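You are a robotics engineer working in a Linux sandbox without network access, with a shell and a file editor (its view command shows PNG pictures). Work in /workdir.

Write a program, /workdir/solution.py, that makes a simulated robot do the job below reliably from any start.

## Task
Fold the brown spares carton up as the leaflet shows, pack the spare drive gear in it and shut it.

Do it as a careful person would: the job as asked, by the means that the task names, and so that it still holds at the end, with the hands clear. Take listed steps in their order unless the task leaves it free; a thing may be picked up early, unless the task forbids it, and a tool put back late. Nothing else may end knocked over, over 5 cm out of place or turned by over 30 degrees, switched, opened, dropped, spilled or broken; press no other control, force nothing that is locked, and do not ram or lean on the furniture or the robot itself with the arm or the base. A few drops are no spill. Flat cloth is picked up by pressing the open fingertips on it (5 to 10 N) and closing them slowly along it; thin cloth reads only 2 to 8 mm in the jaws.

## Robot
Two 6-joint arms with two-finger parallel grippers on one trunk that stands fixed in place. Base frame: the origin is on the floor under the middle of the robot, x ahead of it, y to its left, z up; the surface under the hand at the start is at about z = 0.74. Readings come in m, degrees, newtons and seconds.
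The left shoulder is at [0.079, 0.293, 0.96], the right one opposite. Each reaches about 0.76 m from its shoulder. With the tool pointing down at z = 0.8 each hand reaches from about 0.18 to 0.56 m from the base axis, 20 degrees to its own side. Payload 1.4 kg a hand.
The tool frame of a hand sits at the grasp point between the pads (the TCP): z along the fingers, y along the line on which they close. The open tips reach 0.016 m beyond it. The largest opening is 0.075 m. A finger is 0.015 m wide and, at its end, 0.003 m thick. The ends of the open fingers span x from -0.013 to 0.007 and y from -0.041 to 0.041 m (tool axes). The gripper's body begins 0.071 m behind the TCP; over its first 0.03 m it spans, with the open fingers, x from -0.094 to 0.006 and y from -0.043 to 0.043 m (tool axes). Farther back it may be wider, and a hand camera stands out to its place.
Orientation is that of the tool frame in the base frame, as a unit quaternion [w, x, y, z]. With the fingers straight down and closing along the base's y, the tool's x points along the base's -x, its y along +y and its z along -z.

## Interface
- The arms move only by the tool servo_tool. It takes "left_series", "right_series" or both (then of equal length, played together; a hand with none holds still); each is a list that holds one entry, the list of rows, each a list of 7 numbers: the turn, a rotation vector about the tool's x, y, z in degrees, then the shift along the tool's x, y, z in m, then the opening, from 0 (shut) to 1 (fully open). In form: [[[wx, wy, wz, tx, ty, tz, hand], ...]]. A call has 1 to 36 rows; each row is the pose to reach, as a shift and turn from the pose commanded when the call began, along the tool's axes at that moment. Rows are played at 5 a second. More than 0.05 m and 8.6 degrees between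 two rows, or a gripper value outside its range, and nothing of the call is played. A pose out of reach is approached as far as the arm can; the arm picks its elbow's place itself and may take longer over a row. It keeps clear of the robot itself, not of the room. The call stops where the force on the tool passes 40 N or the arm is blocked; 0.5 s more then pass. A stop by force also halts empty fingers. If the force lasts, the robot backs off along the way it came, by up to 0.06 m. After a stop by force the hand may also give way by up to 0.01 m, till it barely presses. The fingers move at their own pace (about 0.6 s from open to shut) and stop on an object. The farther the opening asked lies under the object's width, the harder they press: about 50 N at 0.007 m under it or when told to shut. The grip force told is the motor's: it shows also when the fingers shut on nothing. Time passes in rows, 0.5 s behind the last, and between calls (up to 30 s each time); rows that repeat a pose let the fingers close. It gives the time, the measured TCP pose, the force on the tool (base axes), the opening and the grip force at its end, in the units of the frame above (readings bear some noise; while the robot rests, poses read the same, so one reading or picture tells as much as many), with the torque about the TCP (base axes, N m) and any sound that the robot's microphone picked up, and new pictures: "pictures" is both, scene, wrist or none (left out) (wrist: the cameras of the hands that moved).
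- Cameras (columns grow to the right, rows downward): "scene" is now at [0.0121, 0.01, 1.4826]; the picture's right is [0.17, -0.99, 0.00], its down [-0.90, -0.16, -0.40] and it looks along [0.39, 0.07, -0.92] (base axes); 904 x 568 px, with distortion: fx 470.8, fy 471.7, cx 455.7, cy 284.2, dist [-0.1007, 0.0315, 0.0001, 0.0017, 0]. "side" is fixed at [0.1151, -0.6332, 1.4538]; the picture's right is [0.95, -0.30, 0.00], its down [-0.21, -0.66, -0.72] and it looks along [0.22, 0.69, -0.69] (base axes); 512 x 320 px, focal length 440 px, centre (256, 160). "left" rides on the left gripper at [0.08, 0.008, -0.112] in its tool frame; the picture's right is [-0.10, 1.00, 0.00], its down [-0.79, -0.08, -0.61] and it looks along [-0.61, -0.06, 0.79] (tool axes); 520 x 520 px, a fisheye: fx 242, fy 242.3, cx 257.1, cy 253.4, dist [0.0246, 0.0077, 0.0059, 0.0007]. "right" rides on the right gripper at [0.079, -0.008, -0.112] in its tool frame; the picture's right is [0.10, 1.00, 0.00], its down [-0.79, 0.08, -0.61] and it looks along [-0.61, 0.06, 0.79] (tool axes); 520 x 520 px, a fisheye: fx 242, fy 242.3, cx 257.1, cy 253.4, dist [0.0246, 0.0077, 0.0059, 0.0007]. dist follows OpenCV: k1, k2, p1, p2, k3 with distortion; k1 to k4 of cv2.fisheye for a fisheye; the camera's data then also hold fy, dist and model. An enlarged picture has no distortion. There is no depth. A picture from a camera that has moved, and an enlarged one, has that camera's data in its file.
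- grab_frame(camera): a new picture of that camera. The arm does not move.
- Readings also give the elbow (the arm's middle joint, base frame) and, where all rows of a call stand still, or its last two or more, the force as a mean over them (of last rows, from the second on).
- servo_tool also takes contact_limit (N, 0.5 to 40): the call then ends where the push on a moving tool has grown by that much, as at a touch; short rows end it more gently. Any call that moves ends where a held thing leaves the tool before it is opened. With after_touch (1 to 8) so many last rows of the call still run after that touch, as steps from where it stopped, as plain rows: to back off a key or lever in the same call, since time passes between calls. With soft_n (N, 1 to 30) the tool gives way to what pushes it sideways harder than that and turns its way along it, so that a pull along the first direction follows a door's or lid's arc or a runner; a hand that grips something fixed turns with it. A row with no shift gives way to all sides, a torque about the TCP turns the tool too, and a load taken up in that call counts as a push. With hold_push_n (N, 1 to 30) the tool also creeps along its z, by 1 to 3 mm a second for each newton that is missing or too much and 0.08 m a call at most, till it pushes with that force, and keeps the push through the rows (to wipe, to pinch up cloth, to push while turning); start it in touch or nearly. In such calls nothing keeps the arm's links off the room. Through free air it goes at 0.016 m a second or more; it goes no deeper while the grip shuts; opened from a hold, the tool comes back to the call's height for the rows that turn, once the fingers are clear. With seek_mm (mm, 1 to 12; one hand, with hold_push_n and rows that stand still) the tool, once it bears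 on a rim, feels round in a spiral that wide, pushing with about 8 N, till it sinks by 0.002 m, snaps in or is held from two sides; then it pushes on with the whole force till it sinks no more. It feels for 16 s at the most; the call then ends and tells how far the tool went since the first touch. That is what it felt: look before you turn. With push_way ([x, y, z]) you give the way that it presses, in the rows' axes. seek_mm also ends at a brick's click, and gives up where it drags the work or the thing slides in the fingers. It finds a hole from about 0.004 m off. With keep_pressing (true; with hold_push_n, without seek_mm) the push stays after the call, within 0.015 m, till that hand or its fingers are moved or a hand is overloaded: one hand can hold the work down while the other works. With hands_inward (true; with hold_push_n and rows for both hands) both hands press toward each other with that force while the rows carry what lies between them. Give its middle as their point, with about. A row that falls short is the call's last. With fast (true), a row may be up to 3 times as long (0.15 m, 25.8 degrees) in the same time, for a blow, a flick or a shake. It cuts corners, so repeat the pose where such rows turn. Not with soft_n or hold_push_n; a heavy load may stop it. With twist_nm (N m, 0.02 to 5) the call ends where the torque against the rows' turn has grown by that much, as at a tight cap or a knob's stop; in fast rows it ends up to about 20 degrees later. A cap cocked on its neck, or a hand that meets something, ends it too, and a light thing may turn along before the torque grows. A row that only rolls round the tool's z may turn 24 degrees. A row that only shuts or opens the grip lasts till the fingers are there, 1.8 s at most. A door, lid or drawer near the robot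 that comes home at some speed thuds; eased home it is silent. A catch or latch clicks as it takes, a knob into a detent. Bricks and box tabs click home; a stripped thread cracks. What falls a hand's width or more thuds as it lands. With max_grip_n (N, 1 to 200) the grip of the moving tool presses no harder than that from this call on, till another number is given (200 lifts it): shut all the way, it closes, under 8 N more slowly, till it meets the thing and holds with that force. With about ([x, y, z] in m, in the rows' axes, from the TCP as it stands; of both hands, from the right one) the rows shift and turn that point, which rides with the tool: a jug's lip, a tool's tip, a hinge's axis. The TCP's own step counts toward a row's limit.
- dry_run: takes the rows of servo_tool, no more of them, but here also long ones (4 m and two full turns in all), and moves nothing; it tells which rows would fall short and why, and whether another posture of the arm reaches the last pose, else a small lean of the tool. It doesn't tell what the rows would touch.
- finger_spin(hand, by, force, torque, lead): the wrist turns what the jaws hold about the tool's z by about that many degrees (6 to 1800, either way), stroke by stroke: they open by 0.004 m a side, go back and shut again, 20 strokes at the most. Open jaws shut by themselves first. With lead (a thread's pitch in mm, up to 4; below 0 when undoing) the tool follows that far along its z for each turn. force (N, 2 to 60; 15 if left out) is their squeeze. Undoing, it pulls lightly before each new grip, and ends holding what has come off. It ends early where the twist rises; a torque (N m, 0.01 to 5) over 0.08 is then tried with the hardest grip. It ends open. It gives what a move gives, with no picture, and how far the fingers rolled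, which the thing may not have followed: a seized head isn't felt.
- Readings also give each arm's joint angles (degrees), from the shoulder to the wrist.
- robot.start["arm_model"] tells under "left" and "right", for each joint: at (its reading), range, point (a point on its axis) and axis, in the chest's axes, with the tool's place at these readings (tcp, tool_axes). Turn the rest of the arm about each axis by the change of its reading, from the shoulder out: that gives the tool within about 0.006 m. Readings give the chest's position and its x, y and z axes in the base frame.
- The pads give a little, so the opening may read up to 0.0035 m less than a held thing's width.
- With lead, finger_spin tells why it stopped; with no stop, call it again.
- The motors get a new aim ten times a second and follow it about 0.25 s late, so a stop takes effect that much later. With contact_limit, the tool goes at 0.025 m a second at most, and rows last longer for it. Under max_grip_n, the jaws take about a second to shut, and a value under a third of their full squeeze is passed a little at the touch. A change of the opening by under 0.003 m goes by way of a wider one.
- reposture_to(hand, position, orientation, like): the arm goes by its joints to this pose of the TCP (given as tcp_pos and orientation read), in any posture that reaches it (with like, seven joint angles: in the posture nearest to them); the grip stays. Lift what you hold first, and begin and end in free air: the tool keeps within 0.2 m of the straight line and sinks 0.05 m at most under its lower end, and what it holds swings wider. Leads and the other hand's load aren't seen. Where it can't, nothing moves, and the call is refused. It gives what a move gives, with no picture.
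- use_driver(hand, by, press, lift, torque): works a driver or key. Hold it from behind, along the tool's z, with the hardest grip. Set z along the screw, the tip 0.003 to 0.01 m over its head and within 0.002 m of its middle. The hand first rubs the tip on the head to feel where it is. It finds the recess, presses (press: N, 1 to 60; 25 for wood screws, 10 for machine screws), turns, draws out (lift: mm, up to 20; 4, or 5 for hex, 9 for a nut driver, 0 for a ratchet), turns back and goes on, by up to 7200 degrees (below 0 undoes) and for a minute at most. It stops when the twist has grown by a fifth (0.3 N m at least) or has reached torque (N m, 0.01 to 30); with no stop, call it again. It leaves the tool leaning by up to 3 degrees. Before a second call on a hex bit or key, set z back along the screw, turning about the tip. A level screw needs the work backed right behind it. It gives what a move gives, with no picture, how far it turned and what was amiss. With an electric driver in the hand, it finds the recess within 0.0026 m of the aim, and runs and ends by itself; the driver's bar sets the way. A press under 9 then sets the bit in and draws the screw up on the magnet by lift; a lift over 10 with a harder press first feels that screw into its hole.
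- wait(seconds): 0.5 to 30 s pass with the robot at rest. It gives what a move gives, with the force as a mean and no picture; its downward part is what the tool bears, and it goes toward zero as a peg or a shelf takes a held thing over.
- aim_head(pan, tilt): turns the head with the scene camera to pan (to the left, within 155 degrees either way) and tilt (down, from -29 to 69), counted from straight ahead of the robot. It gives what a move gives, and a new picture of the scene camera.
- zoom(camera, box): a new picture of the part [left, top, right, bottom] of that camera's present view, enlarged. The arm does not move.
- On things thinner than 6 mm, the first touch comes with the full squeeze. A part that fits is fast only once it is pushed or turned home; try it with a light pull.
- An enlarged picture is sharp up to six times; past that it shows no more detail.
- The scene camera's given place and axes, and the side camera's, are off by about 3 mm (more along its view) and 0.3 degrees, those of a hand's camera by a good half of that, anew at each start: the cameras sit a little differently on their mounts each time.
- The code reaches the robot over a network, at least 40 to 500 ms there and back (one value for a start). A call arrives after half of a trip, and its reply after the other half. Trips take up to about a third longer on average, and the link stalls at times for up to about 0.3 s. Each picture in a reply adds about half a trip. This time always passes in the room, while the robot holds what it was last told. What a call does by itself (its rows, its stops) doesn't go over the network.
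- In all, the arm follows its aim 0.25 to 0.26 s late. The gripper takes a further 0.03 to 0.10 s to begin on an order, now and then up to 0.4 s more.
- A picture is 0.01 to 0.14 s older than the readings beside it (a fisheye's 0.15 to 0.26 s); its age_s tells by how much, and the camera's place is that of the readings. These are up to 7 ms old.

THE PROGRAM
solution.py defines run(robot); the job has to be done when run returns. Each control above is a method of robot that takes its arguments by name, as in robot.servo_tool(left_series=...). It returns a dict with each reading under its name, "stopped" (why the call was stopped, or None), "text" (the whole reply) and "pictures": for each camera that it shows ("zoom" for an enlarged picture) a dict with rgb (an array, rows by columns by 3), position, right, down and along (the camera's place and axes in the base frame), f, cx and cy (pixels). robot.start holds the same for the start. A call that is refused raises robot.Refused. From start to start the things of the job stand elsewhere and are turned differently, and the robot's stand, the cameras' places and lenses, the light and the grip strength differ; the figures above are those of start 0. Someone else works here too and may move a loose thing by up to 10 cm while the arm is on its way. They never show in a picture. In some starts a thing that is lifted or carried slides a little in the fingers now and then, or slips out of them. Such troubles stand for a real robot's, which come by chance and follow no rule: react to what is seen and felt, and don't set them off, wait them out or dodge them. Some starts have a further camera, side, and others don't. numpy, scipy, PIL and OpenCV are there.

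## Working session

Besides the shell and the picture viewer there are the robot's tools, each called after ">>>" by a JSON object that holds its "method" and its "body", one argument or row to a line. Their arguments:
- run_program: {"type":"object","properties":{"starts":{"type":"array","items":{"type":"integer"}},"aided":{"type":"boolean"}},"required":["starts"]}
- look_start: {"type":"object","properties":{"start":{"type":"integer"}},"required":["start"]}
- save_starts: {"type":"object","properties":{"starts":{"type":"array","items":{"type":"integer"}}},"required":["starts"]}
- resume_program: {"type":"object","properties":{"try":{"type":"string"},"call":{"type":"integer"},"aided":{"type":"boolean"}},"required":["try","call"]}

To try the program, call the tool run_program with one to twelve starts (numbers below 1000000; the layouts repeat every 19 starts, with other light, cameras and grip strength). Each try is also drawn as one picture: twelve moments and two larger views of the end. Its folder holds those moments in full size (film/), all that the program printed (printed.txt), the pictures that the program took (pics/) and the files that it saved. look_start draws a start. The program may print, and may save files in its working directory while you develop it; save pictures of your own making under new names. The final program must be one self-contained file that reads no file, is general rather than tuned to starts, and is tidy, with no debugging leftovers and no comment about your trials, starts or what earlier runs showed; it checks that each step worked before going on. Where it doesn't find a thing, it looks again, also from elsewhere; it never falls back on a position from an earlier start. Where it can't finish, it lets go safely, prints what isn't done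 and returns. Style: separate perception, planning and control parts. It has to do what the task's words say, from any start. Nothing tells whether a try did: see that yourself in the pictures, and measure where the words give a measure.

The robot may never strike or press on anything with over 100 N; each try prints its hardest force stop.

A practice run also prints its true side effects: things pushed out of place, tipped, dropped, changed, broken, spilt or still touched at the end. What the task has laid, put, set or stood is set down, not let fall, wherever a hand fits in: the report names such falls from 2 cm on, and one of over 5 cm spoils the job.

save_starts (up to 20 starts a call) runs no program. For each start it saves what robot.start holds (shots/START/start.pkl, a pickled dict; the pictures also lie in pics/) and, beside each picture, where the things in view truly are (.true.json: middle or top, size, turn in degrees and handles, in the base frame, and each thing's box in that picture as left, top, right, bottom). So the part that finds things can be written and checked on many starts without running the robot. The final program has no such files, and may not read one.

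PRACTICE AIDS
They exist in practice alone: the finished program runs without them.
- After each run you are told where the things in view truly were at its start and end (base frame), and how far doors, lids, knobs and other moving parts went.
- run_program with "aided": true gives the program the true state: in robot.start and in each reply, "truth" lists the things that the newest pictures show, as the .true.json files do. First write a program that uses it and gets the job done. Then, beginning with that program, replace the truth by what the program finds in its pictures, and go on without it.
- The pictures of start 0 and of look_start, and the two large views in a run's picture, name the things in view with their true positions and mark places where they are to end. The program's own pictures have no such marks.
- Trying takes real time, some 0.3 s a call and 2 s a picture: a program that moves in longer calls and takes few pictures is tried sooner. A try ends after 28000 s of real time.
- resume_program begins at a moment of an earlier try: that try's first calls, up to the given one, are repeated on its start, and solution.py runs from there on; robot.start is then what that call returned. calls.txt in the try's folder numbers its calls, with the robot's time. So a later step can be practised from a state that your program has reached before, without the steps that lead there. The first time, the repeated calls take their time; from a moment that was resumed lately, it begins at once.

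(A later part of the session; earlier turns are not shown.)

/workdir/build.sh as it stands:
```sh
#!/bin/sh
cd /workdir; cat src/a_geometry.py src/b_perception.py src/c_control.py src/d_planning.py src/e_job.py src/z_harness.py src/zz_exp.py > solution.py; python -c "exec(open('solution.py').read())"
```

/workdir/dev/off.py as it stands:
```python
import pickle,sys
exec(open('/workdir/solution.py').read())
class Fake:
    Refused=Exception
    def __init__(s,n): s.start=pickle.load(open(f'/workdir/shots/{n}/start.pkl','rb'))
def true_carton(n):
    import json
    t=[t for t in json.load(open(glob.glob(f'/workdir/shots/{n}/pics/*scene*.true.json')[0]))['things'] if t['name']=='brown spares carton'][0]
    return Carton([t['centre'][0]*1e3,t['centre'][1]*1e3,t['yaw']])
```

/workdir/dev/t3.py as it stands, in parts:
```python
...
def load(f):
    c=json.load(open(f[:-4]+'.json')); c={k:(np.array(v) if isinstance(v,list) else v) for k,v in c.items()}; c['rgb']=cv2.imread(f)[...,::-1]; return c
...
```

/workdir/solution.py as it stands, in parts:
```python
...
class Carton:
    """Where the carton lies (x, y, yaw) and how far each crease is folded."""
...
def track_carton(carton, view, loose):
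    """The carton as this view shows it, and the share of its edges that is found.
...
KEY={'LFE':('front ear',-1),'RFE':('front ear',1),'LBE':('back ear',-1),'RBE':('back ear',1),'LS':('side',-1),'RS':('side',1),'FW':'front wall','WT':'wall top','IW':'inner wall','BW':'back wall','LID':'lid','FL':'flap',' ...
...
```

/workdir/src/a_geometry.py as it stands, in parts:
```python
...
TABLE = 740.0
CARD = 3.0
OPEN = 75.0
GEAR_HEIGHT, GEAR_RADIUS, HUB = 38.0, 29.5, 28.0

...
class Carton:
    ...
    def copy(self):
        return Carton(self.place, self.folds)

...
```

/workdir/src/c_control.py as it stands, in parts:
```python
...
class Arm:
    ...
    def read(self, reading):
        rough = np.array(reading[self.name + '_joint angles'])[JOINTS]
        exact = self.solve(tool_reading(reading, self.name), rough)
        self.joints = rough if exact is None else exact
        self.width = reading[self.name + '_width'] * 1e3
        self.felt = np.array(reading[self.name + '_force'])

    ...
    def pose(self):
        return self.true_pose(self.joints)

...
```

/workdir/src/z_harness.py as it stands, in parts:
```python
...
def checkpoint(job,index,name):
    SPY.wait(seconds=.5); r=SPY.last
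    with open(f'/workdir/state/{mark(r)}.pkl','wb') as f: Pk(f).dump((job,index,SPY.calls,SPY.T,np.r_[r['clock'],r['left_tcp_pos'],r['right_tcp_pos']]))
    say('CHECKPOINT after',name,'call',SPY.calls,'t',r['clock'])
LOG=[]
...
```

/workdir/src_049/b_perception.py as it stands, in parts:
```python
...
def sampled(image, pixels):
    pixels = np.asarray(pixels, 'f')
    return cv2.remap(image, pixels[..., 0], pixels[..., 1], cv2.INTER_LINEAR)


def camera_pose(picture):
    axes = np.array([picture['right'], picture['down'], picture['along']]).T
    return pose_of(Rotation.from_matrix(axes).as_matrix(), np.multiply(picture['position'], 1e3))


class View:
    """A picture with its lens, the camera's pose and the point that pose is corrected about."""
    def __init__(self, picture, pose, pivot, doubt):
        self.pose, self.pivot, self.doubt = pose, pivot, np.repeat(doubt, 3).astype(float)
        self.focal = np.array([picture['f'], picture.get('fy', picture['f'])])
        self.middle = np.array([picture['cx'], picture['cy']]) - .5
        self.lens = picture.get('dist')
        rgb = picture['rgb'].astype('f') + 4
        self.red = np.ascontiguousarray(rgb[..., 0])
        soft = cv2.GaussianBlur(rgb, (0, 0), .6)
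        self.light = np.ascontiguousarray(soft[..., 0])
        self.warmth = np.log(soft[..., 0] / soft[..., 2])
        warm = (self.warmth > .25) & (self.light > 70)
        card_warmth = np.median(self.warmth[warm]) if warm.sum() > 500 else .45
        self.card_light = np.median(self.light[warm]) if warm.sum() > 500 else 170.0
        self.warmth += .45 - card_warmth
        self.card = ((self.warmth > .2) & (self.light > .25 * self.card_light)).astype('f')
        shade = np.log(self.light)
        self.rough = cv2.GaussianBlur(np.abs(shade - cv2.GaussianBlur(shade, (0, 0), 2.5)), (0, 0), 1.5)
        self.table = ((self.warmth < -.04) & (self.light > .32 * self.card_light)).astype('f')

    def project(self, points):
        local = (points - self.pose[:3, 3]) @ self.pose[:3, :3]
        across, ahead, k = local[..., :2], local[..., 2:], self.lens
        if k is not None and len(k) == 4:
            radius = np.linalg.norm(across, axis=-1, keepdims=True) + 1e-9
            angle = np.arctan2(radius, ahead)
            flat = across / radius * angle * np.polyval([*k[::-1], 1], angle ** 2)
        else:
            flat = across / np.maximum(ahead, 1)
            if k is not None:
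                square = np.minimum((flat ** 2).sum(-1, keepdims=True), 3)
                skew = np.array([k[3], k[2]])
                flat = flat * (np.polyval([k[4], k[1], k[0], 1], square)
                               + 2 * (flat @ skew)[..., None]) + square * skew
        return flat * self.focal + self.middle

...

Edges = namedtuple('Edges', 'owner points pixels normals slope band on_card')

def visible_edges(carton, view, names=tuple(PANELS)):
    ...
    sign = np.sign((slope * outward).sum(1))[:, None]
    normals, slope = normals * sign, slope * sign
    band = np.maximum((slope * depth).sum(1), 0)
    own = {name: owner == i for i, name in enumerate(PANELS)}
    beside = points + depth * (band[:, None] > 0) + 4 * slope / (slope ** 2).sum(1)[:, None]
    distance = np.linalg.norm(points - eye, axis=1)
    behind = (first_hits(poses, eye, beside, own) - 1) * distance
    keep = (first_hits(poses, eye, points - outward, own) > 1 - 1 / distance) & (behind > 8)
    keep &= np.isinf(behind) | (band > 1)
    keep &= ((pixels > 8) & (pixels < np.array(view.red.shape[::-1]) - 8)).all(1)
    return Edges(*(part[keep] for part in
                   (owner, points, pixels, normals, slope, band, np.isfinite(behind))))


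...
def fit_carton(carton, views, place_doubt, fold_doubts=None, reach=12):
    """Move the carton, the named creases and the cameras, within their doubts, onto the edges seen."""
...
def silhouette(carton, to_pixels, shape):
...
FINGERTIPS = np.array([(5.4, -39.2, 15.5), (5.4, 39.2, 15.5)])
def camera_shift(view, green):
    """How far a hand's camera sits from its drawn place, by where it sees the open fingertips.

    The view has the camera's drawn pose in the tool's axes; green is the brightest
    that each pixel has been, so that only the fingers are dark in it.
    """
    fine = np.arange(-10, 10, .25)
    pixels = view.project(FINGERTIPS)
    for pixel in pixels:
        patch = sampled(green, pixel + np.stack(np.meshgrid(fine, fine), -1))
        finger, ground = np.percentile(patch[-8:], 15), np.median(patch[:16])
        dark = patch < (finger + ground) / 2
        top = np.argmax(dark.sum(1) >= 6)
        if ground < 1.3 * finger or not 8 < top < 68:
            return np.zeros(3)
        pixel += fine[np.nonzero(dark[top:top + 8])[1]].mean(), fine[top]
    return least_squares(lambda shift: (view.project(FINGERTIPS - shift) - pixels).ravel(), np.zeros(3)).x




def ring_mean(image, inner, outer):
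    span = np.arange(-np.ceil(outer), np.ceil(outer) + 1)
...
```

```bash
cd /workdir && for s in 4 3 16 0 15 18; do echo "== $s"; awk '/CHECKPOINT after folding the back ears/{print; exit} 1' runs/051_start$s/trace.txt | grep -E "seen|calibrated|CHECK|TROUBLE" | sed -E 's/\|.*//; s/CHECKPOINT after/CP/; s/TROUBLE (.{40}).*/T \1/' | cut -c1-70 | awk '{printf "%s; ", $0}' | cut -c1-1900; echo; done
```

```text
== 4
[8] calibrated 5 [288.9 -90.8 165.2] ; [10] seen [287.1 -89.5 165.4] 0.65  ; [11] CP finding the blank call 11 t 22.2 ; [21] seen [286.9 -89.5 165.4] 0.66  ; [33] seen [299.2 -11.9 178.1] 0.77  ; [42] calibrated 11 [295.  -16.4 176.7] ; [44] seen [295.6 -17.2 176.7] 0.77  ; [45] CP laying the blank ready call 45 t 82.0 ; [45] T the left hand cannot reach where it is n; [46] seen [295.5 -17.4 176.7] 0.77 LS~-1 ; [46] T the left hand cannot reach where it is n; [47] seen [295.5 -17.4 176.7] 0.77 LS~-1 ; [47] T the left hand cannot reach where it is n; [48] seen [295.5 -17.4 176.7] 0.77 LS~-1 ; [48] T the left hand cannot reach where it is n; [49] seen [295.5 -17.4 176.7] 0.77 LS~-1 ; [49] T the left hand cannot reach where it is n; [50] seen [295.5 -17.4 176.7] 0.77 LS~-1 ; [50] T the left hand cannot reach where it is n; [51] seen [295.5 -17.4 176.7] 0.77 LS~-1 ; [51] T the left hand cannot reach where it is n; [52] seen [295.5 -17.4 176.7] 0.77 LS~-1 ; [52] T the left hand cannot reach where it is n; [53] seen [295.5 -17.4 176.7] 0.77 LS~-1 ; [53] T the left hand cannot reach where it is n; [54] seen [295.5 -17.4 176.7] 0.77 LS~-1 ; [54] T a panel does not come up from the table ; [55] seen [295.5 -17.4 176.7] 0.77 LS~-1 LFE~-0 LBE~-0 ; [55] T the left hand cannot reach where it is n; [56] seen [295.4 -17.4 176.7] 0.77 LS~-1 ; [56] T the left hand cannot reach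 where it is n; [57] seen [295.5 -17.4 176.7] 0.77 LS~-1 ; [57] T the left hand cannot reach where it is n; [58] seen [295.5 -17.4 176.7] 0.77 LS~-1 ; [58] T the left hand cannot reach where it is n; [59] seen [295.5 -17.4 176.7] 0.77 LS~-1 ; [59] T the left hand cannot reach where it is n; [60] seen [295.5 -17.4 176.7] 0.77 LS~-1 ; [60] T the left hand cannot reach where it is n; [61] seen [295.5 -17.4 176.7] 0.77 LS~-1 ; [61] T the left hand cannot reach where it is n; [62] seen [295.5 -17.4 176.7] 0.77 LS~-1 ;

== 3
[8] calibrated 5 [ 373.4 -250.2  142. ] ; [10] seen [ 374.2 -250.5  142.1] 0.98  ; [11] CP finding the blank call 11 t 21.2 ; [21] seen [ 374.3 -250.6  142.1] 0.98  ; [32] seen [ 335.  -131.6  162.2] 0.89  ; [43] seen [303.8 -16.3 177.8] 0.78  ; [52] calibrated 11 [306.7 -14.4 177.3] ; [54] seen [304.8 -16.  177.6] 0.78  ; [55] CP laying the blank ready call 55 t 102.0 ; [55] T the left hand cannot reach where it is n; [56] seen [304.6 -16.2 177.6] 0.78 LS~-1 ; [56] T the left hand cannot reach where it is n; [57] seen [304.6 -16.3 177.6] 0.78 LS~-1 ; [57] T the left hand cannot reach where it is n; [58] seen [304.6 -16.3 177.6] 0.78 LS~-1 ; [58] T the left hand cannot reach where it is n; [59] seen [304.6 -16.3 177.6] 0.78 LS~-1 ; [59] T the left hand cannot reach where it is n; [60] seen [304.6 -16.3 177.6] 0.78 LS~-1 ; [60] T the left hand cannot reach where it is n; [61] seen [304.6 -16.3 177.6] 0.78 LS~-1 ; [61] T the left hand cannot reach where it is n; [62] seen [304.6 -16.3 177.6] 0.78 LS~-1 ; [62] T the left hand cannot reach where it is n; [63] seen [304.6 -16.3 177.6] 0.78 LS~-1 ; [63] T the left hand cannot reach where it is n; [64] seen [304.6 -16.3 177.6] 0.78 LS~-1 ; [64] T a panel does not come up from the table ; [65] seen [304.6 -16.3 177.6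] 0.78 LS~-1 LFE~-0 LBE~0 ; [65] T the left hand cannot reach where it is n; [66] seen [304.6 -16.3 177.6] 0.78 LS~-1 ; [66] T the left hand cannot reach where it is n; [67] seen [304.6 -16.3 177.6] 0.78 LS~-1 ; [67] T the left hand cannot reach where it is n; [68] seen [304.6 -16.3 177.6] 0.78 LS~-1 ; [68] T the left hand cannot reach where it is n; [69] seen [304.6 -16.3 177.6] 0.78 LS~-1 ; [69] T the left hand cannot reach where it is n; [70] seen [304.6 -16.3 177.6] 0.78 LS~-1 ; [70] T the left hand cannot reach where it is n; [71] seen [304.6 -16.3 177.6] 0.78 LS~-1 ; [71] T the left hand cannot reach where i

== 16
[8] calibrated 5 [ 399.6 -247.8   28.1] ; [10] seen [ 399.7 -245.9   28.1] 1.0  ; [11] CP finding the blank call 11 t 22.6 ; [24] seen [ 399.7 -245.9   28.1] 1.0  ; [35] seen [ 338.5 -115.    13.8] 0.9  ; [46] seen [291.8  -3.9   1.2] 0.72  ; [57] seen [296.6  -1.1   0.5] 0.75  ; [66] calibrated 11 [302.3  -1.8  -0.3] ; [68] seen [301.7  -2.   -0.2] 0.75  ; [69] CP laying the blank ready call 69 t 121.0 ; [78] seen [294.1  -2.3  -0.9] 0.72 RS~12 ; [87] seen [288.7  -2.3  -1.2] 0.71 RS~19 ; [97] seen [289.4  -4.1  -1.2] 0.71 RS~82 RFE~0 RBE~-0 ; [98] CP raising the far side call 98 t 197.1 ; [109] seen [349.5  -1.9  -1.3] 0.99  ; [119] seen [356.7  -0.8  -0.7] 0.99  ; [128] seen [363.5  -0.4   0.2] 0.84 LS~13 ; [137] seen [366.2  -1.    0.6] 0.84 LS~23 ; [147] seen [366.6  -2.1   0.7] 0.88 LS~85 LFE~-8 LBE~-8 ; [148] CP raising the near side call 148 t 303.9 ; [159] seen [344.2  -0.6  -0.2] 0.87  ; [180] seen [343.2  -2.2  -0. ] 0.94 RS~82 LS~86 RFE~87 LFE~87 ; [181] CP folding the front ears in call 181 t 402.0 ; [202] seen [343.1  -2.1  -0.2] 0.99 RS~82 LS~87 RBE~87 LBE~87 ; [203] CP folding the back ears in call 203 t 484.9 ; 

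== 0
[7] calibrated 5 [261.1  -1.2 208.1] ; [9] seen [261.4  -1.3 208.1] 0.74  ; [10] CP finding the blank call 10 t 21.4 ; [24] seen [275.7   2.2 191.1] 0.74  ; [34] seen [283.2   1.1 186.9] 0.76  ; [45] seen [292.    0.8 183.4] 0.77  ; [55] seen [295.8   0.5 181.9] 0.77  ; [64] calibrated 11 [297.6  -3.2 180.9] ; [66] seen [297.5  -3.7 180.9] 0.78  ; [67] CP laying the blank ready call 67 t 109.2 ; [76] seen [295.8  -5.  180.9] 0.77 LS~12 ; [85] seen [293.4  -6.  180.9] 0.77 LS~20 ; [95] seen [293.5  -3.9 181. ] 0.76 LS~81 LFE~0 LBE~0 ; [96] CP raising the far side call 96 t 185.7 ; [107] seen [352.6  -0.4 180.3] 1.0  ; [117] seen [357.1   0.4 180.2] 1.0  ; [126] seen [357.1   1.5 179.9] 0.84 RS~15 ; [136] seen [357.6   3.  179.4] 0.84 RS~26 ; [146] seen [357.9   3.9 179.3] 0.9 RS~84 RFE~-5 RBE~-6 ; [147] CP raising the near side call 147 t 295.5 ; [159] seen [346.6   1.2 180. ] 0.88  ; [180] seen [346.1   1.1 179.7] 0.93 LS~82 RS~85 LFE~85 RFE~98 ; [181] CP folding the front ears in call 181 t 396.4 ; [202] seen [345.4   0.6 179.9] 0.99 LS~82 RS~86 LBE~87 RBE~87 ; [203] CP folding the back ears in call 203 t 480.3 ; 

== 15
[8] calibrated 5 [250.2 -74.6 161.1] ; [10] seen [249.1 -74.4 161.1] 0.59  ; [11] CP finding the blank call 11 t 25.7 ; [22] seen [289.5  -7.2 173.9] 0.71  ; [34] seen [295.3  -3.8 176.9] 0.74  ; [43] calibrated 11 [298.2  -1.1 178.2] ; [45] seen [298.1  -1.7 178.1] 0.75  ; [46] CP laying the blank ready call 46 t 96.8 ; [55] seen [291.7  -1.4 178.3] 0.73 LS~12 ; [65] seen [289.   -1.5 178.3] 0.72 LS~18 ; [75] seen [289.3  -0.4 178.5] 0.72 LS~82 LFE~1 LBE~-0 ; [76] CP raising the far side call 76 t 182.0 ; [87] seen [346.9  -0.6 178.7] 1.0  ; [98] seen [357.2   0.3 179.9] 1.0  ; [107] seen [357.5   1.2 179.7] 0.85 RS~13 ; [116] seen [359.5   1.8 179.4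] 0.84 RS~24 ; [126] seen [359.8   3.3 179.3] 0.87 RS~85 RFE~-7 RBE~-8 ; [127] CP raising the near side call 127 t 305.0 ; [138] seen [347.7   1.4 179.7] 0.88  ; [159] seen [347.4   1.9 179.5] 0.92 LS~82 RS~86 LFE~87 RFE~87 ; [160] CP folding the front ears in call 160 t 412.8 ; [181] seen [347.5   1.4 179.7] 0.99 LS~82 RS~87 LBE~87 RBE~87 ; [182] CP folding the back ears in call 182 t 501.7 ; 

== 18
[8] calibrated 4 [302.4 -43.4 147.4] ; [10] seen [301.2 -43.2 147.8] 0.61  ; [11] CP finding the blank call 11 t 23.8 ; [23] seen [288.8  -4.  172.9] 0.66  ; [34] seen [294.   -3.  175.3] 0.58  ; [44] seen [296.   -1.4 177.2] 0.59  ; [53] calibrated 10 [298.6   1.8 177. ] ; [54] seen [296.1  -1.4 177.2] 0.6  ; [55] CP laying the blank ready call 55 t 101.2 ; [64] seen [286.4  -2.8 178.5] 0.58 LS~13 ; [74] seen [283.   -2.9 178.4] 0.59 LS~32 ; [84] seen [282.7  -2.4 178.4] 0.57 LS~81 LFE~-1 LBE~0 ; [85] CP raising the far side call 85 t 182.4 ; [96] seen [342.5   0.1 180.7] 0.83  ; [107] seen [355.   -0.2 180.7] 0.83  ; [112] T a move was cut short ['pinch:1650', 'pin; [116] seen [352.5   0.3 180.5] 0.92 RS~1 ; [121] T a move was cut short ['pinch:1650', 'pin; [125] seen [352.8   0.1 180.3] 0.93 RS~1 ; [130] T a move was cut short ['pinch:1650', 'pin; [134] seen [351.7   0.4 180.2] 0.96 RS~1 ; [139] T a move was cut short ['pinch:1650', 'pin; [143] seen [352.4   0.3 180. ] 0.96 RS~0 ; [148] T a move was cut short ['pinch:1650', 'pin; [151] seen [352.8   0.6 180.1] 0.97 RS~1 ; [160] seen [352.9   4.3 179.8] 0.75 RS~10 ; [169] seen [356.    6.4 179.3] 0.7 RS~10 ; [178] seen [358.3   8.  179.1] 0.69 RS~12 ; [187] seen [356.    9.9 178.8] 0.72 RS~24 ; [197] seen [356.4  10.6 178.7] 0.76 RS~80 RFE~-2 RBE~-1 ; [198] CP raising the near side call 198 t 439.1 ; [210] seen [349.2   4.6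 179.2] 0.74  ; [231] seen [345.1   6.4 179.5] 0.81 LS~82 RS~80 LFE~83 RFE~87 ; [232] CP folding the front ears in call 232 t 542.1 ; [253] seen [343.5   4.5 179.5] 0.86 LS~81 RS~81 LBE~87 RBE~87 ; [254] CP folding the back ears in call 254 t 627.8 ; 
```

```bash
cd /workdir && sed -n 1,100p runs/051_start18/trace.txt | grep -v "^  NOTE" | cut -c1-170 | head -75; grep NOTE runs/051_start18/trace.txt | cut -c1-110 | head -6; ls runs/051_start18/pics | head -40 | tr '\n' ' '
```

```text
[8] moved? [ 3.5 -0.7 -0.9] | @=(304, -43, 741, 147, 0)
[8] misses [0.7 1.3 0.6 0.4] |
[8] calibrated 4 [302.4 -43.4 147.4] |
[10] seen [301.2 -43.2 147.8] 0.61  |
[11] CHECKPOINT after finding the blank call 11 t 23.8 | @=(304, -43, 741, 147, 0)
[16] moved? [ 2.2 -1.3 -0.1] |
[18] touch right 2.6 10.1 | @=(304, -43, 742, 147, 0)
[19] touch left 0.4 9.2 |
[23] seen [288.8  -4.  172.9] 0.66  | @=(294, -2, 742, 173, 0)
[27] moved? [ 3.8 -2.5 -0.1] |
[30] touch left -1.1 9.5 | @=(294, -2, 741, 173, 0)
[30] touch right -2.0 11.1 |
[34] seen [294.   -3.  175.3] 0.58  | @=(299, -1, 742, 175, 0)
[38] moved? [ 2.9 -1.8 -0.1] |
[40] touch left 0.1 4.7 |
[40] touch right 0.1 6.7 |
[44] seen [296.   -1.4 177.2] 0.59  | @=(301, 1, 742, 177, 0)
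[53] moved? [ 2.5 -3.3 -0.3] |
[53] misses [1.4 0.9 2.2 1.1 1.2 1.8 2.1 2.  2.5 3.  1.5 1.5 1.9 3.1] |
[53] calibrated 10 [298.6   1.8 177. ] |
[54] seen [296.1  -1.4 177.2] 0.6  |
[55] CHECKPOINT after laying the blank ready call 55 t 101.2 | @=(301, 1, 742, 177, 0)
[58] touch left 4.0 5.5 |
[60] shut 57.4 60.0 [-0.8  0.5 21.2] | @=(304, 1, 741, 177, 0)
[61] tilted 50.8 [ 1.2  1.8 17.6] | LS=34 @=(302, 1, 741, 177, 0)
[64] seen [286.4  -2.8 178.5] 0.58 LS~13 | LS=13 @=(291, 0, 742, 178, 0)
[68] touch left 0.1 5.3 |
[70] shut 57.0 58.5 [-1.2 -0.1 21.6] | @=(294, 0, 741, 178, 0)
[71] tilted 50.4 [ 0.3  1.6 19.1] | LS=46 @=(292, 0, 741, 178, 0)
[74] seen [283.   -2.9 178.4] 0.59 LS~32 | LS=22 @=(288, -1, 741, 178, 0)
[79] bent tip [-52.6 -33.7  22. ] off [-6.1 -0.7  3.1] F [-3.3 -1.8 11.8] w 40.9 | LFE=-7 LBE=-7 LS=139 @=(288, 0, 741, 178, 0)
[84] seen [282.7  -2.4 178.4] 0.57 LS~81 LFE~-1 LBE~0 | LFE=0 LBE=0 LS=83
[85] CHECKPOINT after raising the far side call 85 t 182.4 | LS=83 @=(288, 0, 741, 178, 0)
[89] moved? [ 2.6 -2.5  0.2] |
[91] touch right 0.4 11.2 | @=(288, 0, 742, 178, 0)
[92] touch left -2.6 3.9 |
[96] seen [342.5   0.1 180.7] 0.83  | LS=82 @=(348, 2, 742, 180, 0)
[100] moved? [ 2.6 -2.   0.2] |
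[102] touch left -0.5 6.3 |
[103] touch right -0.2 6.2 |
[107] seen [355.   -0.2 180.7] 0.83  | @=(360, 1, 742, 180, 0)
[110] touch left 3.2 12.7 | @=(360, 1, 741, 180, 0)
[112] TROUBLE a move was cut short ['pinch:1650', 'pinch:1638', 'move:807', 'play:2022', 'play:791', 'cut_short:803'] | @=(356, 2, 741, 180, 0)
[116] seen [352.5   0.3 180.5] 0.92 RS~1 | @=(359, 2, 741, 180, 0)
[119] touch left 0.3 8.9 |
[121] TROUBLE a move was cut short ['pinch:1650', 'pinch:1638', 'move:807', 'play:2022', 'play:791', 'cut_short:803'] | @=(357, 1, 741, 180, 0)
[125] seen [352.8   0.1 180.3] 0.93 RS~1 | @=(359, 1, 742, 180, 0)
[128] touch left 0.5 7.1 | @=(359, 1, 741, 180, 0)
[130] TROUBLE a move was cut short ['pinch:1650', 'pinch:1638', 'move:807', 'play:2022', 'play:791', 'cut_short:803'] | @=(356, 1, 741, 180, 0)
[134] seen [351.7   0.4 180.2] 0.96 RS~1 | @=(358, 2, 741, 180, 0)
[137] touch left 0.3 8.0 |
[139] TROUBLE a move was cut short ['pinch:1650', 'pinch:1638', 'move:807', 'play:2022', 'play:791', 'cut_short:803'] | @=(357, 2, 741, 180, 0)
[143] seen [352.4   0.3 180. ] 0.96 RS~0 | @=(359, 2, 741, 180, 0)
[146] touch left -0.2 9.2 |
[148] TROUBLE a move was cut short ['pinch:1650', 'pinch:1638', 'move:807', 'play:2022', 'play:791', 'cut_short:803'] | @=(355, 2, 741, 180, 0)
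[151] seen [352.8   0.6 180.1] 0.97 RS~1 | @=(359, 2, 742, 180, 0)
[154] touch left 0.3 11.6 | @=(359, 2, 741, 180, 0)
[156] shut 52.8 60.0 [-0.1  0.1 28.5] | @=(356, 2, 741, 180, 0)
[157] tilted 50.8 [ 1.6 -3.6 25. ] | RS=35
[160] seen [352.9   4.3 179.8] 0.75 RS~10 | RS=12 @=(359, 6, 742, 179, 0)
[163] touch left -0.4 13.5 | RS=11
[165] shut 52.2 59.1 [ 0.4 -3.5 29.5] | RS=8 FW=1 BW=2 RW=1 @=(356, 6, 751, 180, 7)
[166] tilted 50.8 [ 0.3 -3.1 23.5] | RS=36 BW=0 @=(357, 6, 741, 180, 0)
[169] seen [356.    6.4 179.3] 0.7 RS~10 | RS=13 FW=0 @=(362, 8, 741, 179, 0)
[172] touch left 0.5 11.4 | @=(362, 8, 742, 179, 0)
[174] shut 51.8 59.1 [ 0.2 -3.5 29.8] | RS=9 FW=1 BW=2 LID=1 @=(359, 9, 752, 179, 8)
[175] tilted 51.4 [ 0.6 -3.1 23.3] | RS=37 BW=0 LID=0 @=(360, 9, 741, 179, 0)
[178] seen [358.3   8.  179.1] 0.69 RS~12 | RS=15 FW=0 @=(364, 10, 741, 179, 0)
[181] touch left -0.3 5.6 |
[183] shut 53.6 58.9 [ 1.6 -0.5 28.6] | FW=1 @=(360, 10, 741, 179, 0)
[184] tilted 50.4 [ 1.8 -2.3 24.4] | RS=51
[187] seen [356.    9.9 178.8] 0.72 RS~24 | RS=25 FW=0 @=(362, 12, 741, 178, 0)
[192] bent tip [ 58.2 -39.   15.1] off [11.4 -5.8 -4.2] F [ 7.6 -2.5  6.9] w 40.9 | RS=134
[197] seen [356.4  10.6 178.7] 0.76 RS~80 RFE~-2 RBE~-1 | RFE=-1 RBE=-1 RS=79 @=(362, 13, 741, 178, 0)
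[198] CHECKPOINT after raising the near side call 198 t 439.1 | RFE=-1 RBE=-1 LS=82 RS=79 RW=1 @=(362, 13, 741, 178, 0)
  NOTE 112 stopped in row 5 (left hand): the force on the tool passed its limit at 40 N (the readings are from
  NOTE 121 stopped in row 2 (left hand): the force on the tool passed its limit at 40 N (the readings are from
  NOTE 130 stopped in row 5 (left hand): the force on the tool passed its limit at 40 N (the readings are from
  NOTE 139 stopped in row 2 (left hand): the force on the tool passed its limit at 40 N (the readings are from
  NOTE 148 stopped in row 5 (left hand): the force on the tool passed its limit at 40 N (the readings are from
  NOTE 309 stopped in row 2 (left hand): the force on the tool passed its limit at 41 N (the readings are from
000_left.json 000_left.png 000_right.json 000_right.png 000_scene.json 000_scene.png 000_side.json 000_side.png 002_scene.json 002_scene.png 003_scene.json 003_scene.png 004_left.json 004_left.png 004_right.json 004_right.png 005_left.json 005_left.png 005_right.json 005_right.png 010_scene.json 010_scene.png 012_zoom.json 012_zoom.png 014_scene.json 014_scene.png 015_scene.json 015_scene.png 018_scene.json 018_scene.png 027_zoom.json 027_zoom.png 028_scene.json 028_scene.png 031_scene.json 031_scene.png 040_zoom.json 040_zoom.png 041_scene.json 041_scene.png 
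```

```bash
cd /workdir && ls runs/051_start18/pics | sed -n 40,110p | grep png | tr '\n' ' '; python3 - <<'E'
from PIL import Image
import glob
d='/workdir/runs/051_start18/pics/'
z=sorted(glob.glob(d+'*_zoom.png'))[3]; s=sorted(glob.glob(d+'*_scene.png'))[8]
ims=[Image.open(z).convert('RGB'),Image.open(s).convert('RGB')]
w=sorted(glob.glob(d+'*_left.png'))[3:8]+sorted(glob.glob(d+'*_right.png'))[3:6]
W=Image.new('RGB',(1808,568+460),'white')
W.paste(ims[0].resize((904,568)),(0,0)); W.paste(ims[1],(904,0))
for i,f in enumerate(w[:4]): W.paste(Image.open(f).convert('RGB').resize((450,450)),(i*452,572))
W.save('/workdir/pics/m18.png'); print(z,s,w)
E
```

```text
041_scene.png 044_scene.png 051_zoom.png 052_scene.png 054_left.png 054_right.png 056_left.png 056_right.png 057_left.png 057_right.png 059_left.png 059_right.png 060_left.png 060_right.png 063_scene.png 064_zoom.png 078_zoom.png 090_zoom.png 103_zoom.png 105_scene.png 108_scene.png 116_zoom.png 117_scene.png 120_scene.png 128_zoom.png 138_zoom.png 148_zoom.png 159_zoom.png 169_zoom.png 178_zoom.png 188_zoom.png 199_zoom.png 209_zoom.png 219_zoom.png 230_zoom.png 232_scene.png /workdir/runs/051_start18/pics/051_zoom.png /workdir/runs/051_start18/pics/031_scene.png ['/workdir/runs/051_start18/pics/054_left.png', '/workdir/runs/051_start18/pics/056_left.png', '/workdir/runs/051_start18/pics/057_left.png', '/workdir/runs/051_start18/pics/059_left.png', '/workdir/runs/051_start18/pics/060_left.png', '/workdir/runs/051_start18/pics/054_right.png', '/workdir/runs/051_start18/pics/056_right.png', '/workdir/runs/051_start18/pics/057_right.png']
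```

View /workdir/pics/m18.png

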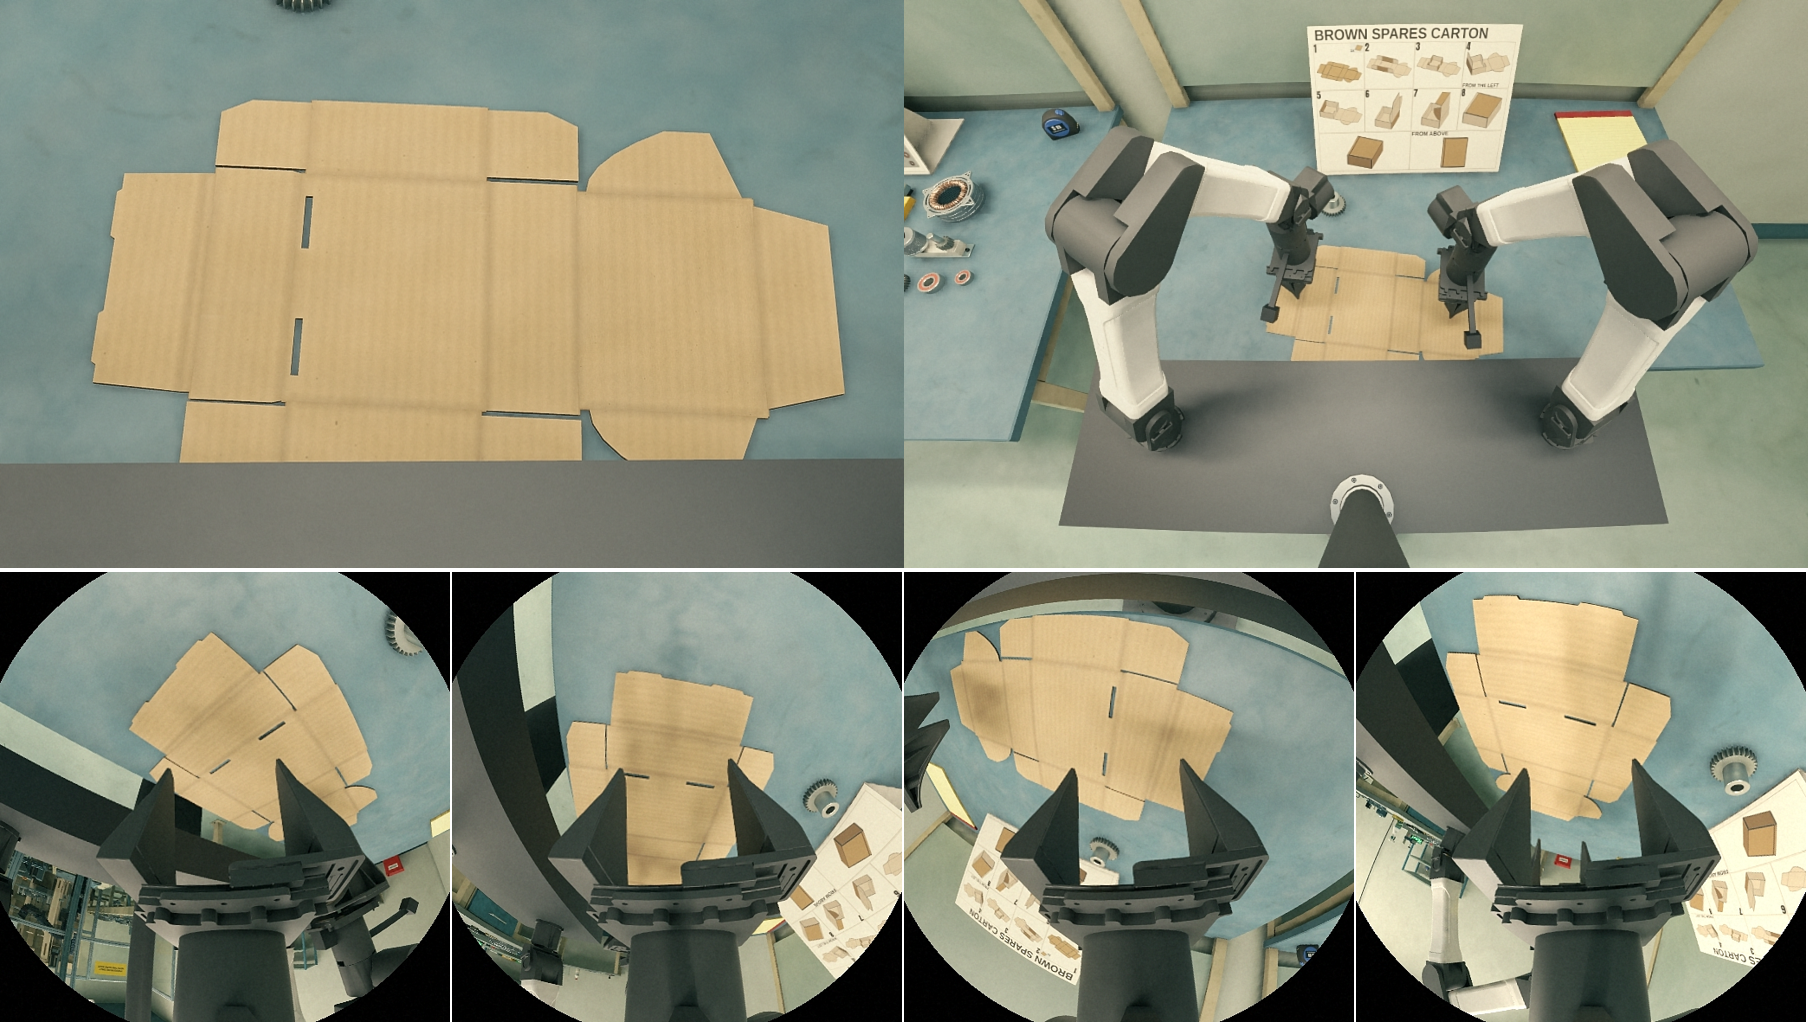

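```bash
cd /workdir && cat > dev/t32.py <<'E'
exec(open('/workdir/dev/off.py').read())
for n in range(19):
    st=Fake(n).start; pic=st['pictures']['scene']; pose=camera_pose(pic)
    v=View(pic,pose,pose[:3,3],(6,.6)); c=true_carton(n)
    rgb=pic['rgb'].astype('f')+4; soft=cv2.GaussianBlur(rgb,(0,0),.6); raw=np.log(soft[...,0]/soft[...,2])
    sil=silhouette(c,v.project,raw.shape); inner=cv2.erode(sil,np.ones((11,11)))>0; ring=(cv2.dilate(sil,np.ones((31,31)))-cv2.dilate(sil,np.ones((13,13))))>0
    card=inner&(raw>.2); blue=ring&(raw<np.percentile(raw[ring],35))
    fit=fit_carton(c.copy(),[v],(0,0,0),reach=5)
    print(n,'card',np.median(raw[card]).round(2),'used',round(float(.45-np.median(v.warmth-raw)),2),'light',np.median(soft[...,0][card]).round(),'used',round(v.card_light),'table',np.percentile(raw[blue],(10,50,90)).round(2).tolist(),'norm',np.median(v.warmth[blue]).round(2),'light',np.median(soft[...,0][blue]).round(),'found',sum(fit.found.values()),'/',sum(fit.expected.values()))
E
python3 dev/t32.py
```

```text
0 card 0.4 used 0.39 light 172.0 used 170 table [-0.3, -0.27, -0.25] norm -0.22 light 97.0 found 184 / 339
1 card 0.47 used 0.45 light 183.0 used 176 table [-0.26, -0.24, -0.23] norm -0.24 light 99.0 found 319 / 338
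2 card 0.39 used 0.38 light 174.0 used 174 table [-0.4, -0.37, -0.36] norm -0.3 light 84.0 found 323 / 337
3 card 0.32 used 0.32 light 188.0 used 188 table [-0.34, -0.31, -0.29] norm -0.18 light 105.0 found 288 / 339
4 card 0.45 used 0.45 light 153.0 used 155 table [-0.34, -0.32, -0.31] norm -0.32 light 77.0 found 214 / 337
5 card 0.43 used 0.4 light 187.0 used 184 table [-0.24, -0.21, -0.19] norm -0.15 light 113.0 found 237 / 336
6 card 0.49 used 0.47 light 177.0 used 174 table [-0.26, -0.24, -0.23] norm -0.27 light 92.0 found 276 / 338
7 card 0.36 used 0.36 light 161.0 used 161 table [-0.42, -0.38, -0.37] norm -0.29 light 81.0 found 286 / 334
8 card 0.47 used 0.46 light 188.0 used 184 table [-0.21, -0.19, -0.18] norm -0.21 light 107.0 found 287 / 340
9 card 0.52 used 0.51 light 173.0 used 168 table [-0.22, -0.18, -0.17] norm -0.25 light 92.0 found 321 / 340
10 card 0.37 used 0.37 light 166.0 used 166 table [-0.39, -0.36, -0.34] norm -0.28 light 86.0 found 281 / 336
11 card 0.44 used 0.43 light 199.0 used 195 table [-0.32, -0.29, -0.27] norm -0.27 light 96.0 found 317 / 339
12 card 0.42 used 0.41 light 170.0 used 168 table [-0.36, -0.33, -0.32] norm -0.3 light 80.0 found 334 / 338
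13 card 0.55 used 0.55 light 158.0 used 155 table [-0.25, -0.23, -0.21] norm -0.32 light 76.0 found 255 / 340
14 card 0.44 used 0.43 light 197.0 used 191 table [-0.31, -0.26, -0.24] norm -0.24 light 107.0 found 253 / 333
15 card 0.48 used 0.48 light 195.0 used 191 table [-0.21, -0.17, -0.16] norm -0.2 light 110.0 found 201 / 342
16 card 0.4 used 0.4 light 168.0 used 168 table [-0.44, -0.41, -0.39] norm -0.37 light 78.0 found 312 / 337
17 card 0.4 used 0.39 light 194.0 used 192 table [-0.27, -0.25, -0.23] norm -0.18 light 107.0 found 330 / 339
18 card 0.46 used 0.42 light 213.0 used 205 table [-0.14, -0.11, -0.09] norm -0.08 light 130.0 found 162 / 338
```

```bash
cd /workdir && cat > dev/t33.py <<'E'
exec(open('/workdir/dev/off.py').read())
for n in range(19):
    st=Fake(n).start; pic=st['pictures']['scene']; pose=camera_pose(pic)
    v=View(pic,pose,pose[:3,3],(6,.6)); c=true_carton(n)
    rgb=pic['rgb'].astype('f')+4; soft=cv2.GaussianBlur(rgb,(0,0),.6); raw=np.log(soft[...,0]/soft[...,2]); g=np.log(soft[...,1]/soft[...,0])
    P=np.array([(x,y,960.) for x in np.arange(80,130,5) for y in np.arange(-150,150,10)])
    px=v.project(P)[None]
    sil=silhouette(c,v.project,raw.shape); inner=cv2.erode(sil,np.ones((11,11)))>0; ring=(cv2.dilate(sil,np.ones((31,31)))-cv2.dilate(sil,np.ones((13,13))))>0
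    card=inner&(raw>.2); blue=ring&(raw<np.percentile(raw[ring],35))
    cw,tw=np.median(raw[card]),np.median(raw[blue]); ch=np.median(sampled(raw,px))
    xs=np.arange(100,220,1.); prof=np.median([sampled(raw,v.project(np.c_[xs,0*xs+y,0*xs+960])[None])[0] for y in np.arange(-200,200,10)],0)
    print(n,'chest brown',((ch-tw)/(cw-tw)).round(2),'light share',(np.median(sampled(v.light,px))/v.card_light).round(2),'edge',xs[np.abs(np.diff(prof)).argmax()], st['chest position'])
E
python3 dev/t33.py
```

```text
0 chest brown 0.33 light share 0.56 edge 137.0 [-0.0, 0.0, 0.9599]
1 chest brown 0.33 light share 0.53 edge 194.0 [-0.0001, -0.0, 0.9599]
2 chest brown 0.33 light share 0.49 edge 154.0 [0.0, 0.0001, 0.96]
3 chest brown 0.42 light share 0.65 edge 136.0 [-0.0002, -0.0001, 0.96]
4 chest brown 0.27 light share 0.46 edge 137.0 [-0.0, -0.0001, 0.96]
5 chest brown 0.4 light share 0.6 edge 142.0 [0.0001, -0.0, 0.9597]
6 chest brown 0.33 light share 0.5 edge 156.0 [-0.0, -0.0001, 0.9602]
7 chest brown 0.33 light share 0.52 edge 141.0 [0.0001, -0.0001, 0.9601]
8 chest brown 0.29 light share 0.52 edge 201.0 [-0.0, 0.0, 0.9601]
9 chest brown 0.35 light share 0.6 edge 181.0 [-0.0002, -0.0, 0.96]
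10 chest brown 0.32 light share 0.49 edge 218.0 [-0.0001, 0.0, 0.9602]
11 chest brown 0.34 light share 0.56 edge 173.0 [0.0001, 0.0002, 0.96]
12 chest brown 0.32 light share 0.5 edge 140.0 [-0.0, 0.0, 0.96]
13 chest brown 0.27 light share 0.48 edge 149.0 [0.0002, 0.0, 0.96]
14 chest brown 0.34 light share 0.52 edge 152.0 [-0.0, 0.0, 0.96]
15 chest brown 0.38 light share 0.61 edge 136.0 [-0.0, 0.0001, 0.96]
16 chest brown 0.28 light share 0.44 edge 176.0 [0.0, -0.0001, 0.96]
17 chest brown 0.34 light share 0.58 edge 179.0 [-0.0002, -0.0001, 0.9601]
18 chest brown 0.36 light share 0.66 edge 137.0 [0.0001, -0.0, 0.9601]
```

```bash
cd /workdir && python3 - <<'E'
import re
p='src/b_perception.py'; s=open(p).read()
old=s[s.index("        self.warmth = np.log(soft"):s.index("    def project(self, points):")]
new='''        warmth = np.log(soft[..., 0] / soft[..., 2])
        warm = (warmth > .25) & (self.light > 70)
        card_warmth, self.card_light = typical(warmth, warm, .45), typical(self.light, warm, 170.0)
        lit = self.light > .32 * self.card_light
        beside = (cv2.dilate(warm.astype('u1'), np.ones((31, 31))) > 0) & lit & (warmth < card_warmth - .35)
        table_warmth = typical(warmth, beside, card_warmth - .7, 35)
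        brown = (warmth - table_warmth) / (card_warmth - table_warmth)
        self.card = ((brown > .65) & (self.light > .25 * self.card_light)).astype('f')
        self.table = ((brown < .31) & lit).astype('f')
        shade = np.log(self.light)
        self.rough = cv2.GaussianBlur(np.abs(shade - cv2.GaussianBlur(shade, (0, 0), 2.5)), (0, 0), 1.5)

'''
s=s.replace(old,new)
s=s.replace('''def camera_pose(picture):''','''def typical(image, mask, otherwise, percentile=50):
    return np.percentile(image[mask], percentile) if mask.sum() > 500 else otherwise


def camera_pose(picture):''')
s=s.replace('''    keep &= np.isinf(behind) | (band > 1)
''','''    keep &= (np.isinf(behind) | (band > 1)) & clears_chest(eye, points)
''')
s=s.replace('''Edges = namedtuple(''','''def clears_chest(eye, points):
    """Whether the line of sight to each point passes the front of the robot's chest."""
    ahead, height = CHEST_EDGE
    share = np.clip((eye[2] - height) / np.maximum(eye[2] - points[:, 2], 1), 0, 1)
    return eye[0] + share * (points[:, 0] - eye[0]) > ahead


Edges = namedtuple(''')
s=s.replace("GEAR_HEIGHT, GEAR","GEAR_HEIGHT, GEAR")
s=s.replace("return least_squares(lambda shift: (view.project(FINGERTIPS - shift) - pixels).ravel(), np.zeros(3)).x\n\n\n\n\n","return least_squares(lambda shift: (view.project(FINGERTIPS - shift) - pixels).ravel(), np.zeros(3)).x\n\n\n")
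open(p,'w').write(s)
p='src/a_geometry.py'; s=open(p).read()
s=s.replace("CARD = 3.0\n","CHEST_EDGE = 140.0, 960.0\nCARD = 3.0\n")
open(p,'w').write(s)
E
grep -n "\.warmth" src/*.py; ./build.sh; sed -i 's/,.used.,round(float(.45-np.median(v.warmth-raw)),2)//; s/,.norm.,np.median(v.warmth\[blue\]).round(2)//' dev/t32.py; python3 dev/t32.py | awk '{print $1,$(NF-2),$(NF-1),$NF}' | tr '\n' ';'; cat dev/t25.py
```

```text
0 184 / 239;1 319 / 327;2 322 / 337;3 289 / 292;4 210 / 217;5 245 / 269;6 273 / 303;7 284 / 334;8 289 / 340;9 321 / 337;10 281 / 336;11 316 / 339;12 333 / 338;13 234 / 291;14 257 / 333;15 198 / 198;16 310 / 335;17 333 / 338;18 222 / 231;exec(open('/workdir/dev/off.py').read())
INV={v:k for k,v in KEY.items()}
rng=np.random.default_rng(0)
fs=sorted(f for r in sys.argv[2:] for f in glob.glob(f'/workdir/runs/{r}*/view*.pkl'))
for f in fs:
    pic,pose,pivot,place,folds,tf,T,loose=pickle.load(open(f,'rb'))
    if not loose: continue
    if sys.argv[1]=='wide' and any(k[0]=='side' for k in loose if not isinstance(k,str)): loose=loose+[(e,loose[0][1]) for e in ('front ear','back ear')]
    c=Carton(place,folds); out=[]
    for mode in ('asis','wrong'):
        g=c.copy(); v=View(pic,pose.copy(),pivot.copy(),(.5,.05))
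        if mode=='wrong':
            k=loose[rng.integers(len(loose))]; g.folds[k]+=rng.choice([-45,-25,25,45]) if 30<g.folds[k]<70 else (rng.choice([25,60]) if g.folds[k]<50 else -rng.choice([25,60]))
        t=time.time(); g,share=track_carton(g,v,loose); t=time.time()-t
        out.append(f"{mode} share {share:.2f} mis {misfit(g,v):.0f} "+' '.join(f"{INV[k]}{g.folds[k]-tf.get(INV[k],0):+.0f}" for k in loose)+f" {t:.1f}s")
    print(f[14:17],f[-7:-4],' '.join(f"{INV[k]}={tf.get(INV[k],0):.0f}" for k in loose),'|',*out,sep='  ')
```

```bash
cd /workdir && cp solution.py /tmp/sol_new.py && cat > dev/t34.py <<'E'
import pickle,sys
exec(open(sys.argv[1]).read())
INV={v:k for k,v in KEY.items()}
for d in sorted(g for r in sys.argv[2:] for g in glob.glob(f'/workdir/runs/{r}*')):
  sh=[];bad=[];errs=[];last=None
  for f in sorted(glob.glob(d+'/view*.pkl')):
    pic,pose,pivot,place,folds,tf,T,loose=pickle.load(open(f,'rb'))
    key=(round(place[0]),round(place[1]),tuple(loose),round(sum(tf.values())))
    if not loose or key==last or not tf: continue
    last=key
    g,share=track_carton(Carton(place,folds),View(pic,pose.copy(),pivot.copy(),(.5,.05)),loose)[:2]
    sh.append(share); e={INV[k]:g.folds[k]-tf.get(INV[k],0) for k in loose}
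    errs+=[abs(v) for k,v in e.items() if k not in('WT',)]
    b=[f'{k}{tf.get(k,0):.0f}{v:+.0f}' for k,v in e.items() if abs(v)>6]
    if b: bad.append(f[-7:-4]+':'+','.join(b))
  if sh: print(d[14:],len(sh),'share',round(min(sh),2),round(float(np.median(sh)),2),'err',round(float(np.median(errs)),1),*bad,flush=True)
E
(python3 dev/t34.py /tmp/sol_new.py 049 051 > /tmp/t34_new.txt 2>&1 &) ; (python3 dev/t34.py runs/051_start18/solution.py 049 051 > /tmp/t34_old.txt 2>&1 &); sleep 1; echo ok
```

```text
ok
```

```bash
cd /workdir && for d in runs/049_start* runs/051_start{0,15,16}; do echo -n "$(basename $d): "; awk '/\] shut /{s=$3-$4; f=$0; sub(/.*\[ */,"",f); sub(/\].*/,"",f); n=split(f,a," "); printf "%+.1f(F%.0f)", s, a[n]} /\] tilted /{printf "w%.0f ", $3} /CHECKPOINT/{printf "| "}' $d/trace.txt; echo; done
```

```text
049_start0: | | +2.1(F23)w53 +0.6(F24)w52 | -3.0(F25)w48 +2.6(F25)w53 -3.3(F26)w51 | | | -0.2(F25)w49 -0.1(F26)w49 | -3.0(F25)w43 -4.4(F23)w42 | | | | 
049_start11: | | -2.6(F22)w51 -0.8(F23)w50 | -1.2(F24)w50 -0.1(F26)w49 | | | -1.8(F24)w50 -0.4(F26)w49 | -2.1(F24)w43 -2.3(F25)w42 | | | | 
049_start13: | | -1.9(F23)w48 -4.3(F22)w50 | -2.4(F24)w48 +2.4(F24)w53 | | | -0.9(F22)w49 +4.9(F26)w49 
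049_start15: | | -1.5(F24)w51 -1.4(F25)w54 | -1.2(F26)w50 -1.7(F26)w50 | | | -0.2(F26)w50 +2.1(F26)w50 
049_start16: | | -1.5(F24)w51 -2.9(F23)w51 | -0.3(F26)w50 +1.8(F26)w53 | | | +0.7(F26)w50 +2.1(F27)w51 
049_start18: | | -0.8(F24)w49 -2.2(F21)w50 | -4.4(F23)w51 -3.2(F26)w50 | | | +4.4(F28)w54 +4.3(F29)w53 
049_start3: | | +0.9(F22)w53 +1.8(F25)w54 | -1.5(F27)w51 +2.1(F27)w52 | | | +2.8(F26)w54 +3.3(F25)w53 | -2.8(F27)w38 +5.6(F27)w47 +3.9(F26)w44 -0.7(F26)w43 | | | | 
049_start4: | 
051_start0: | | +1.6(F22)w51 +1.1(F23)w50 | -2.2(F25)w51 -2.6(F23)w50 | | | +1.1(F24)w49 +5.5(F26)w49 +2.1(F26)w48 | 
051_start15: | | -1.2(F24)w51 -1.0(F24)w47 | -0.3(F28)w50 -0.9(F27)w50 | | | +1.3(F25)w50 -1.2(F26)w50 | 
051_start16: | | -3.0(F23)w51 -2.5(F23)w50 | -2.1(F27)w51 +0.9(F30)w51 | | | -1.7(F23)w50 +2.8(F25)w49 | 
```

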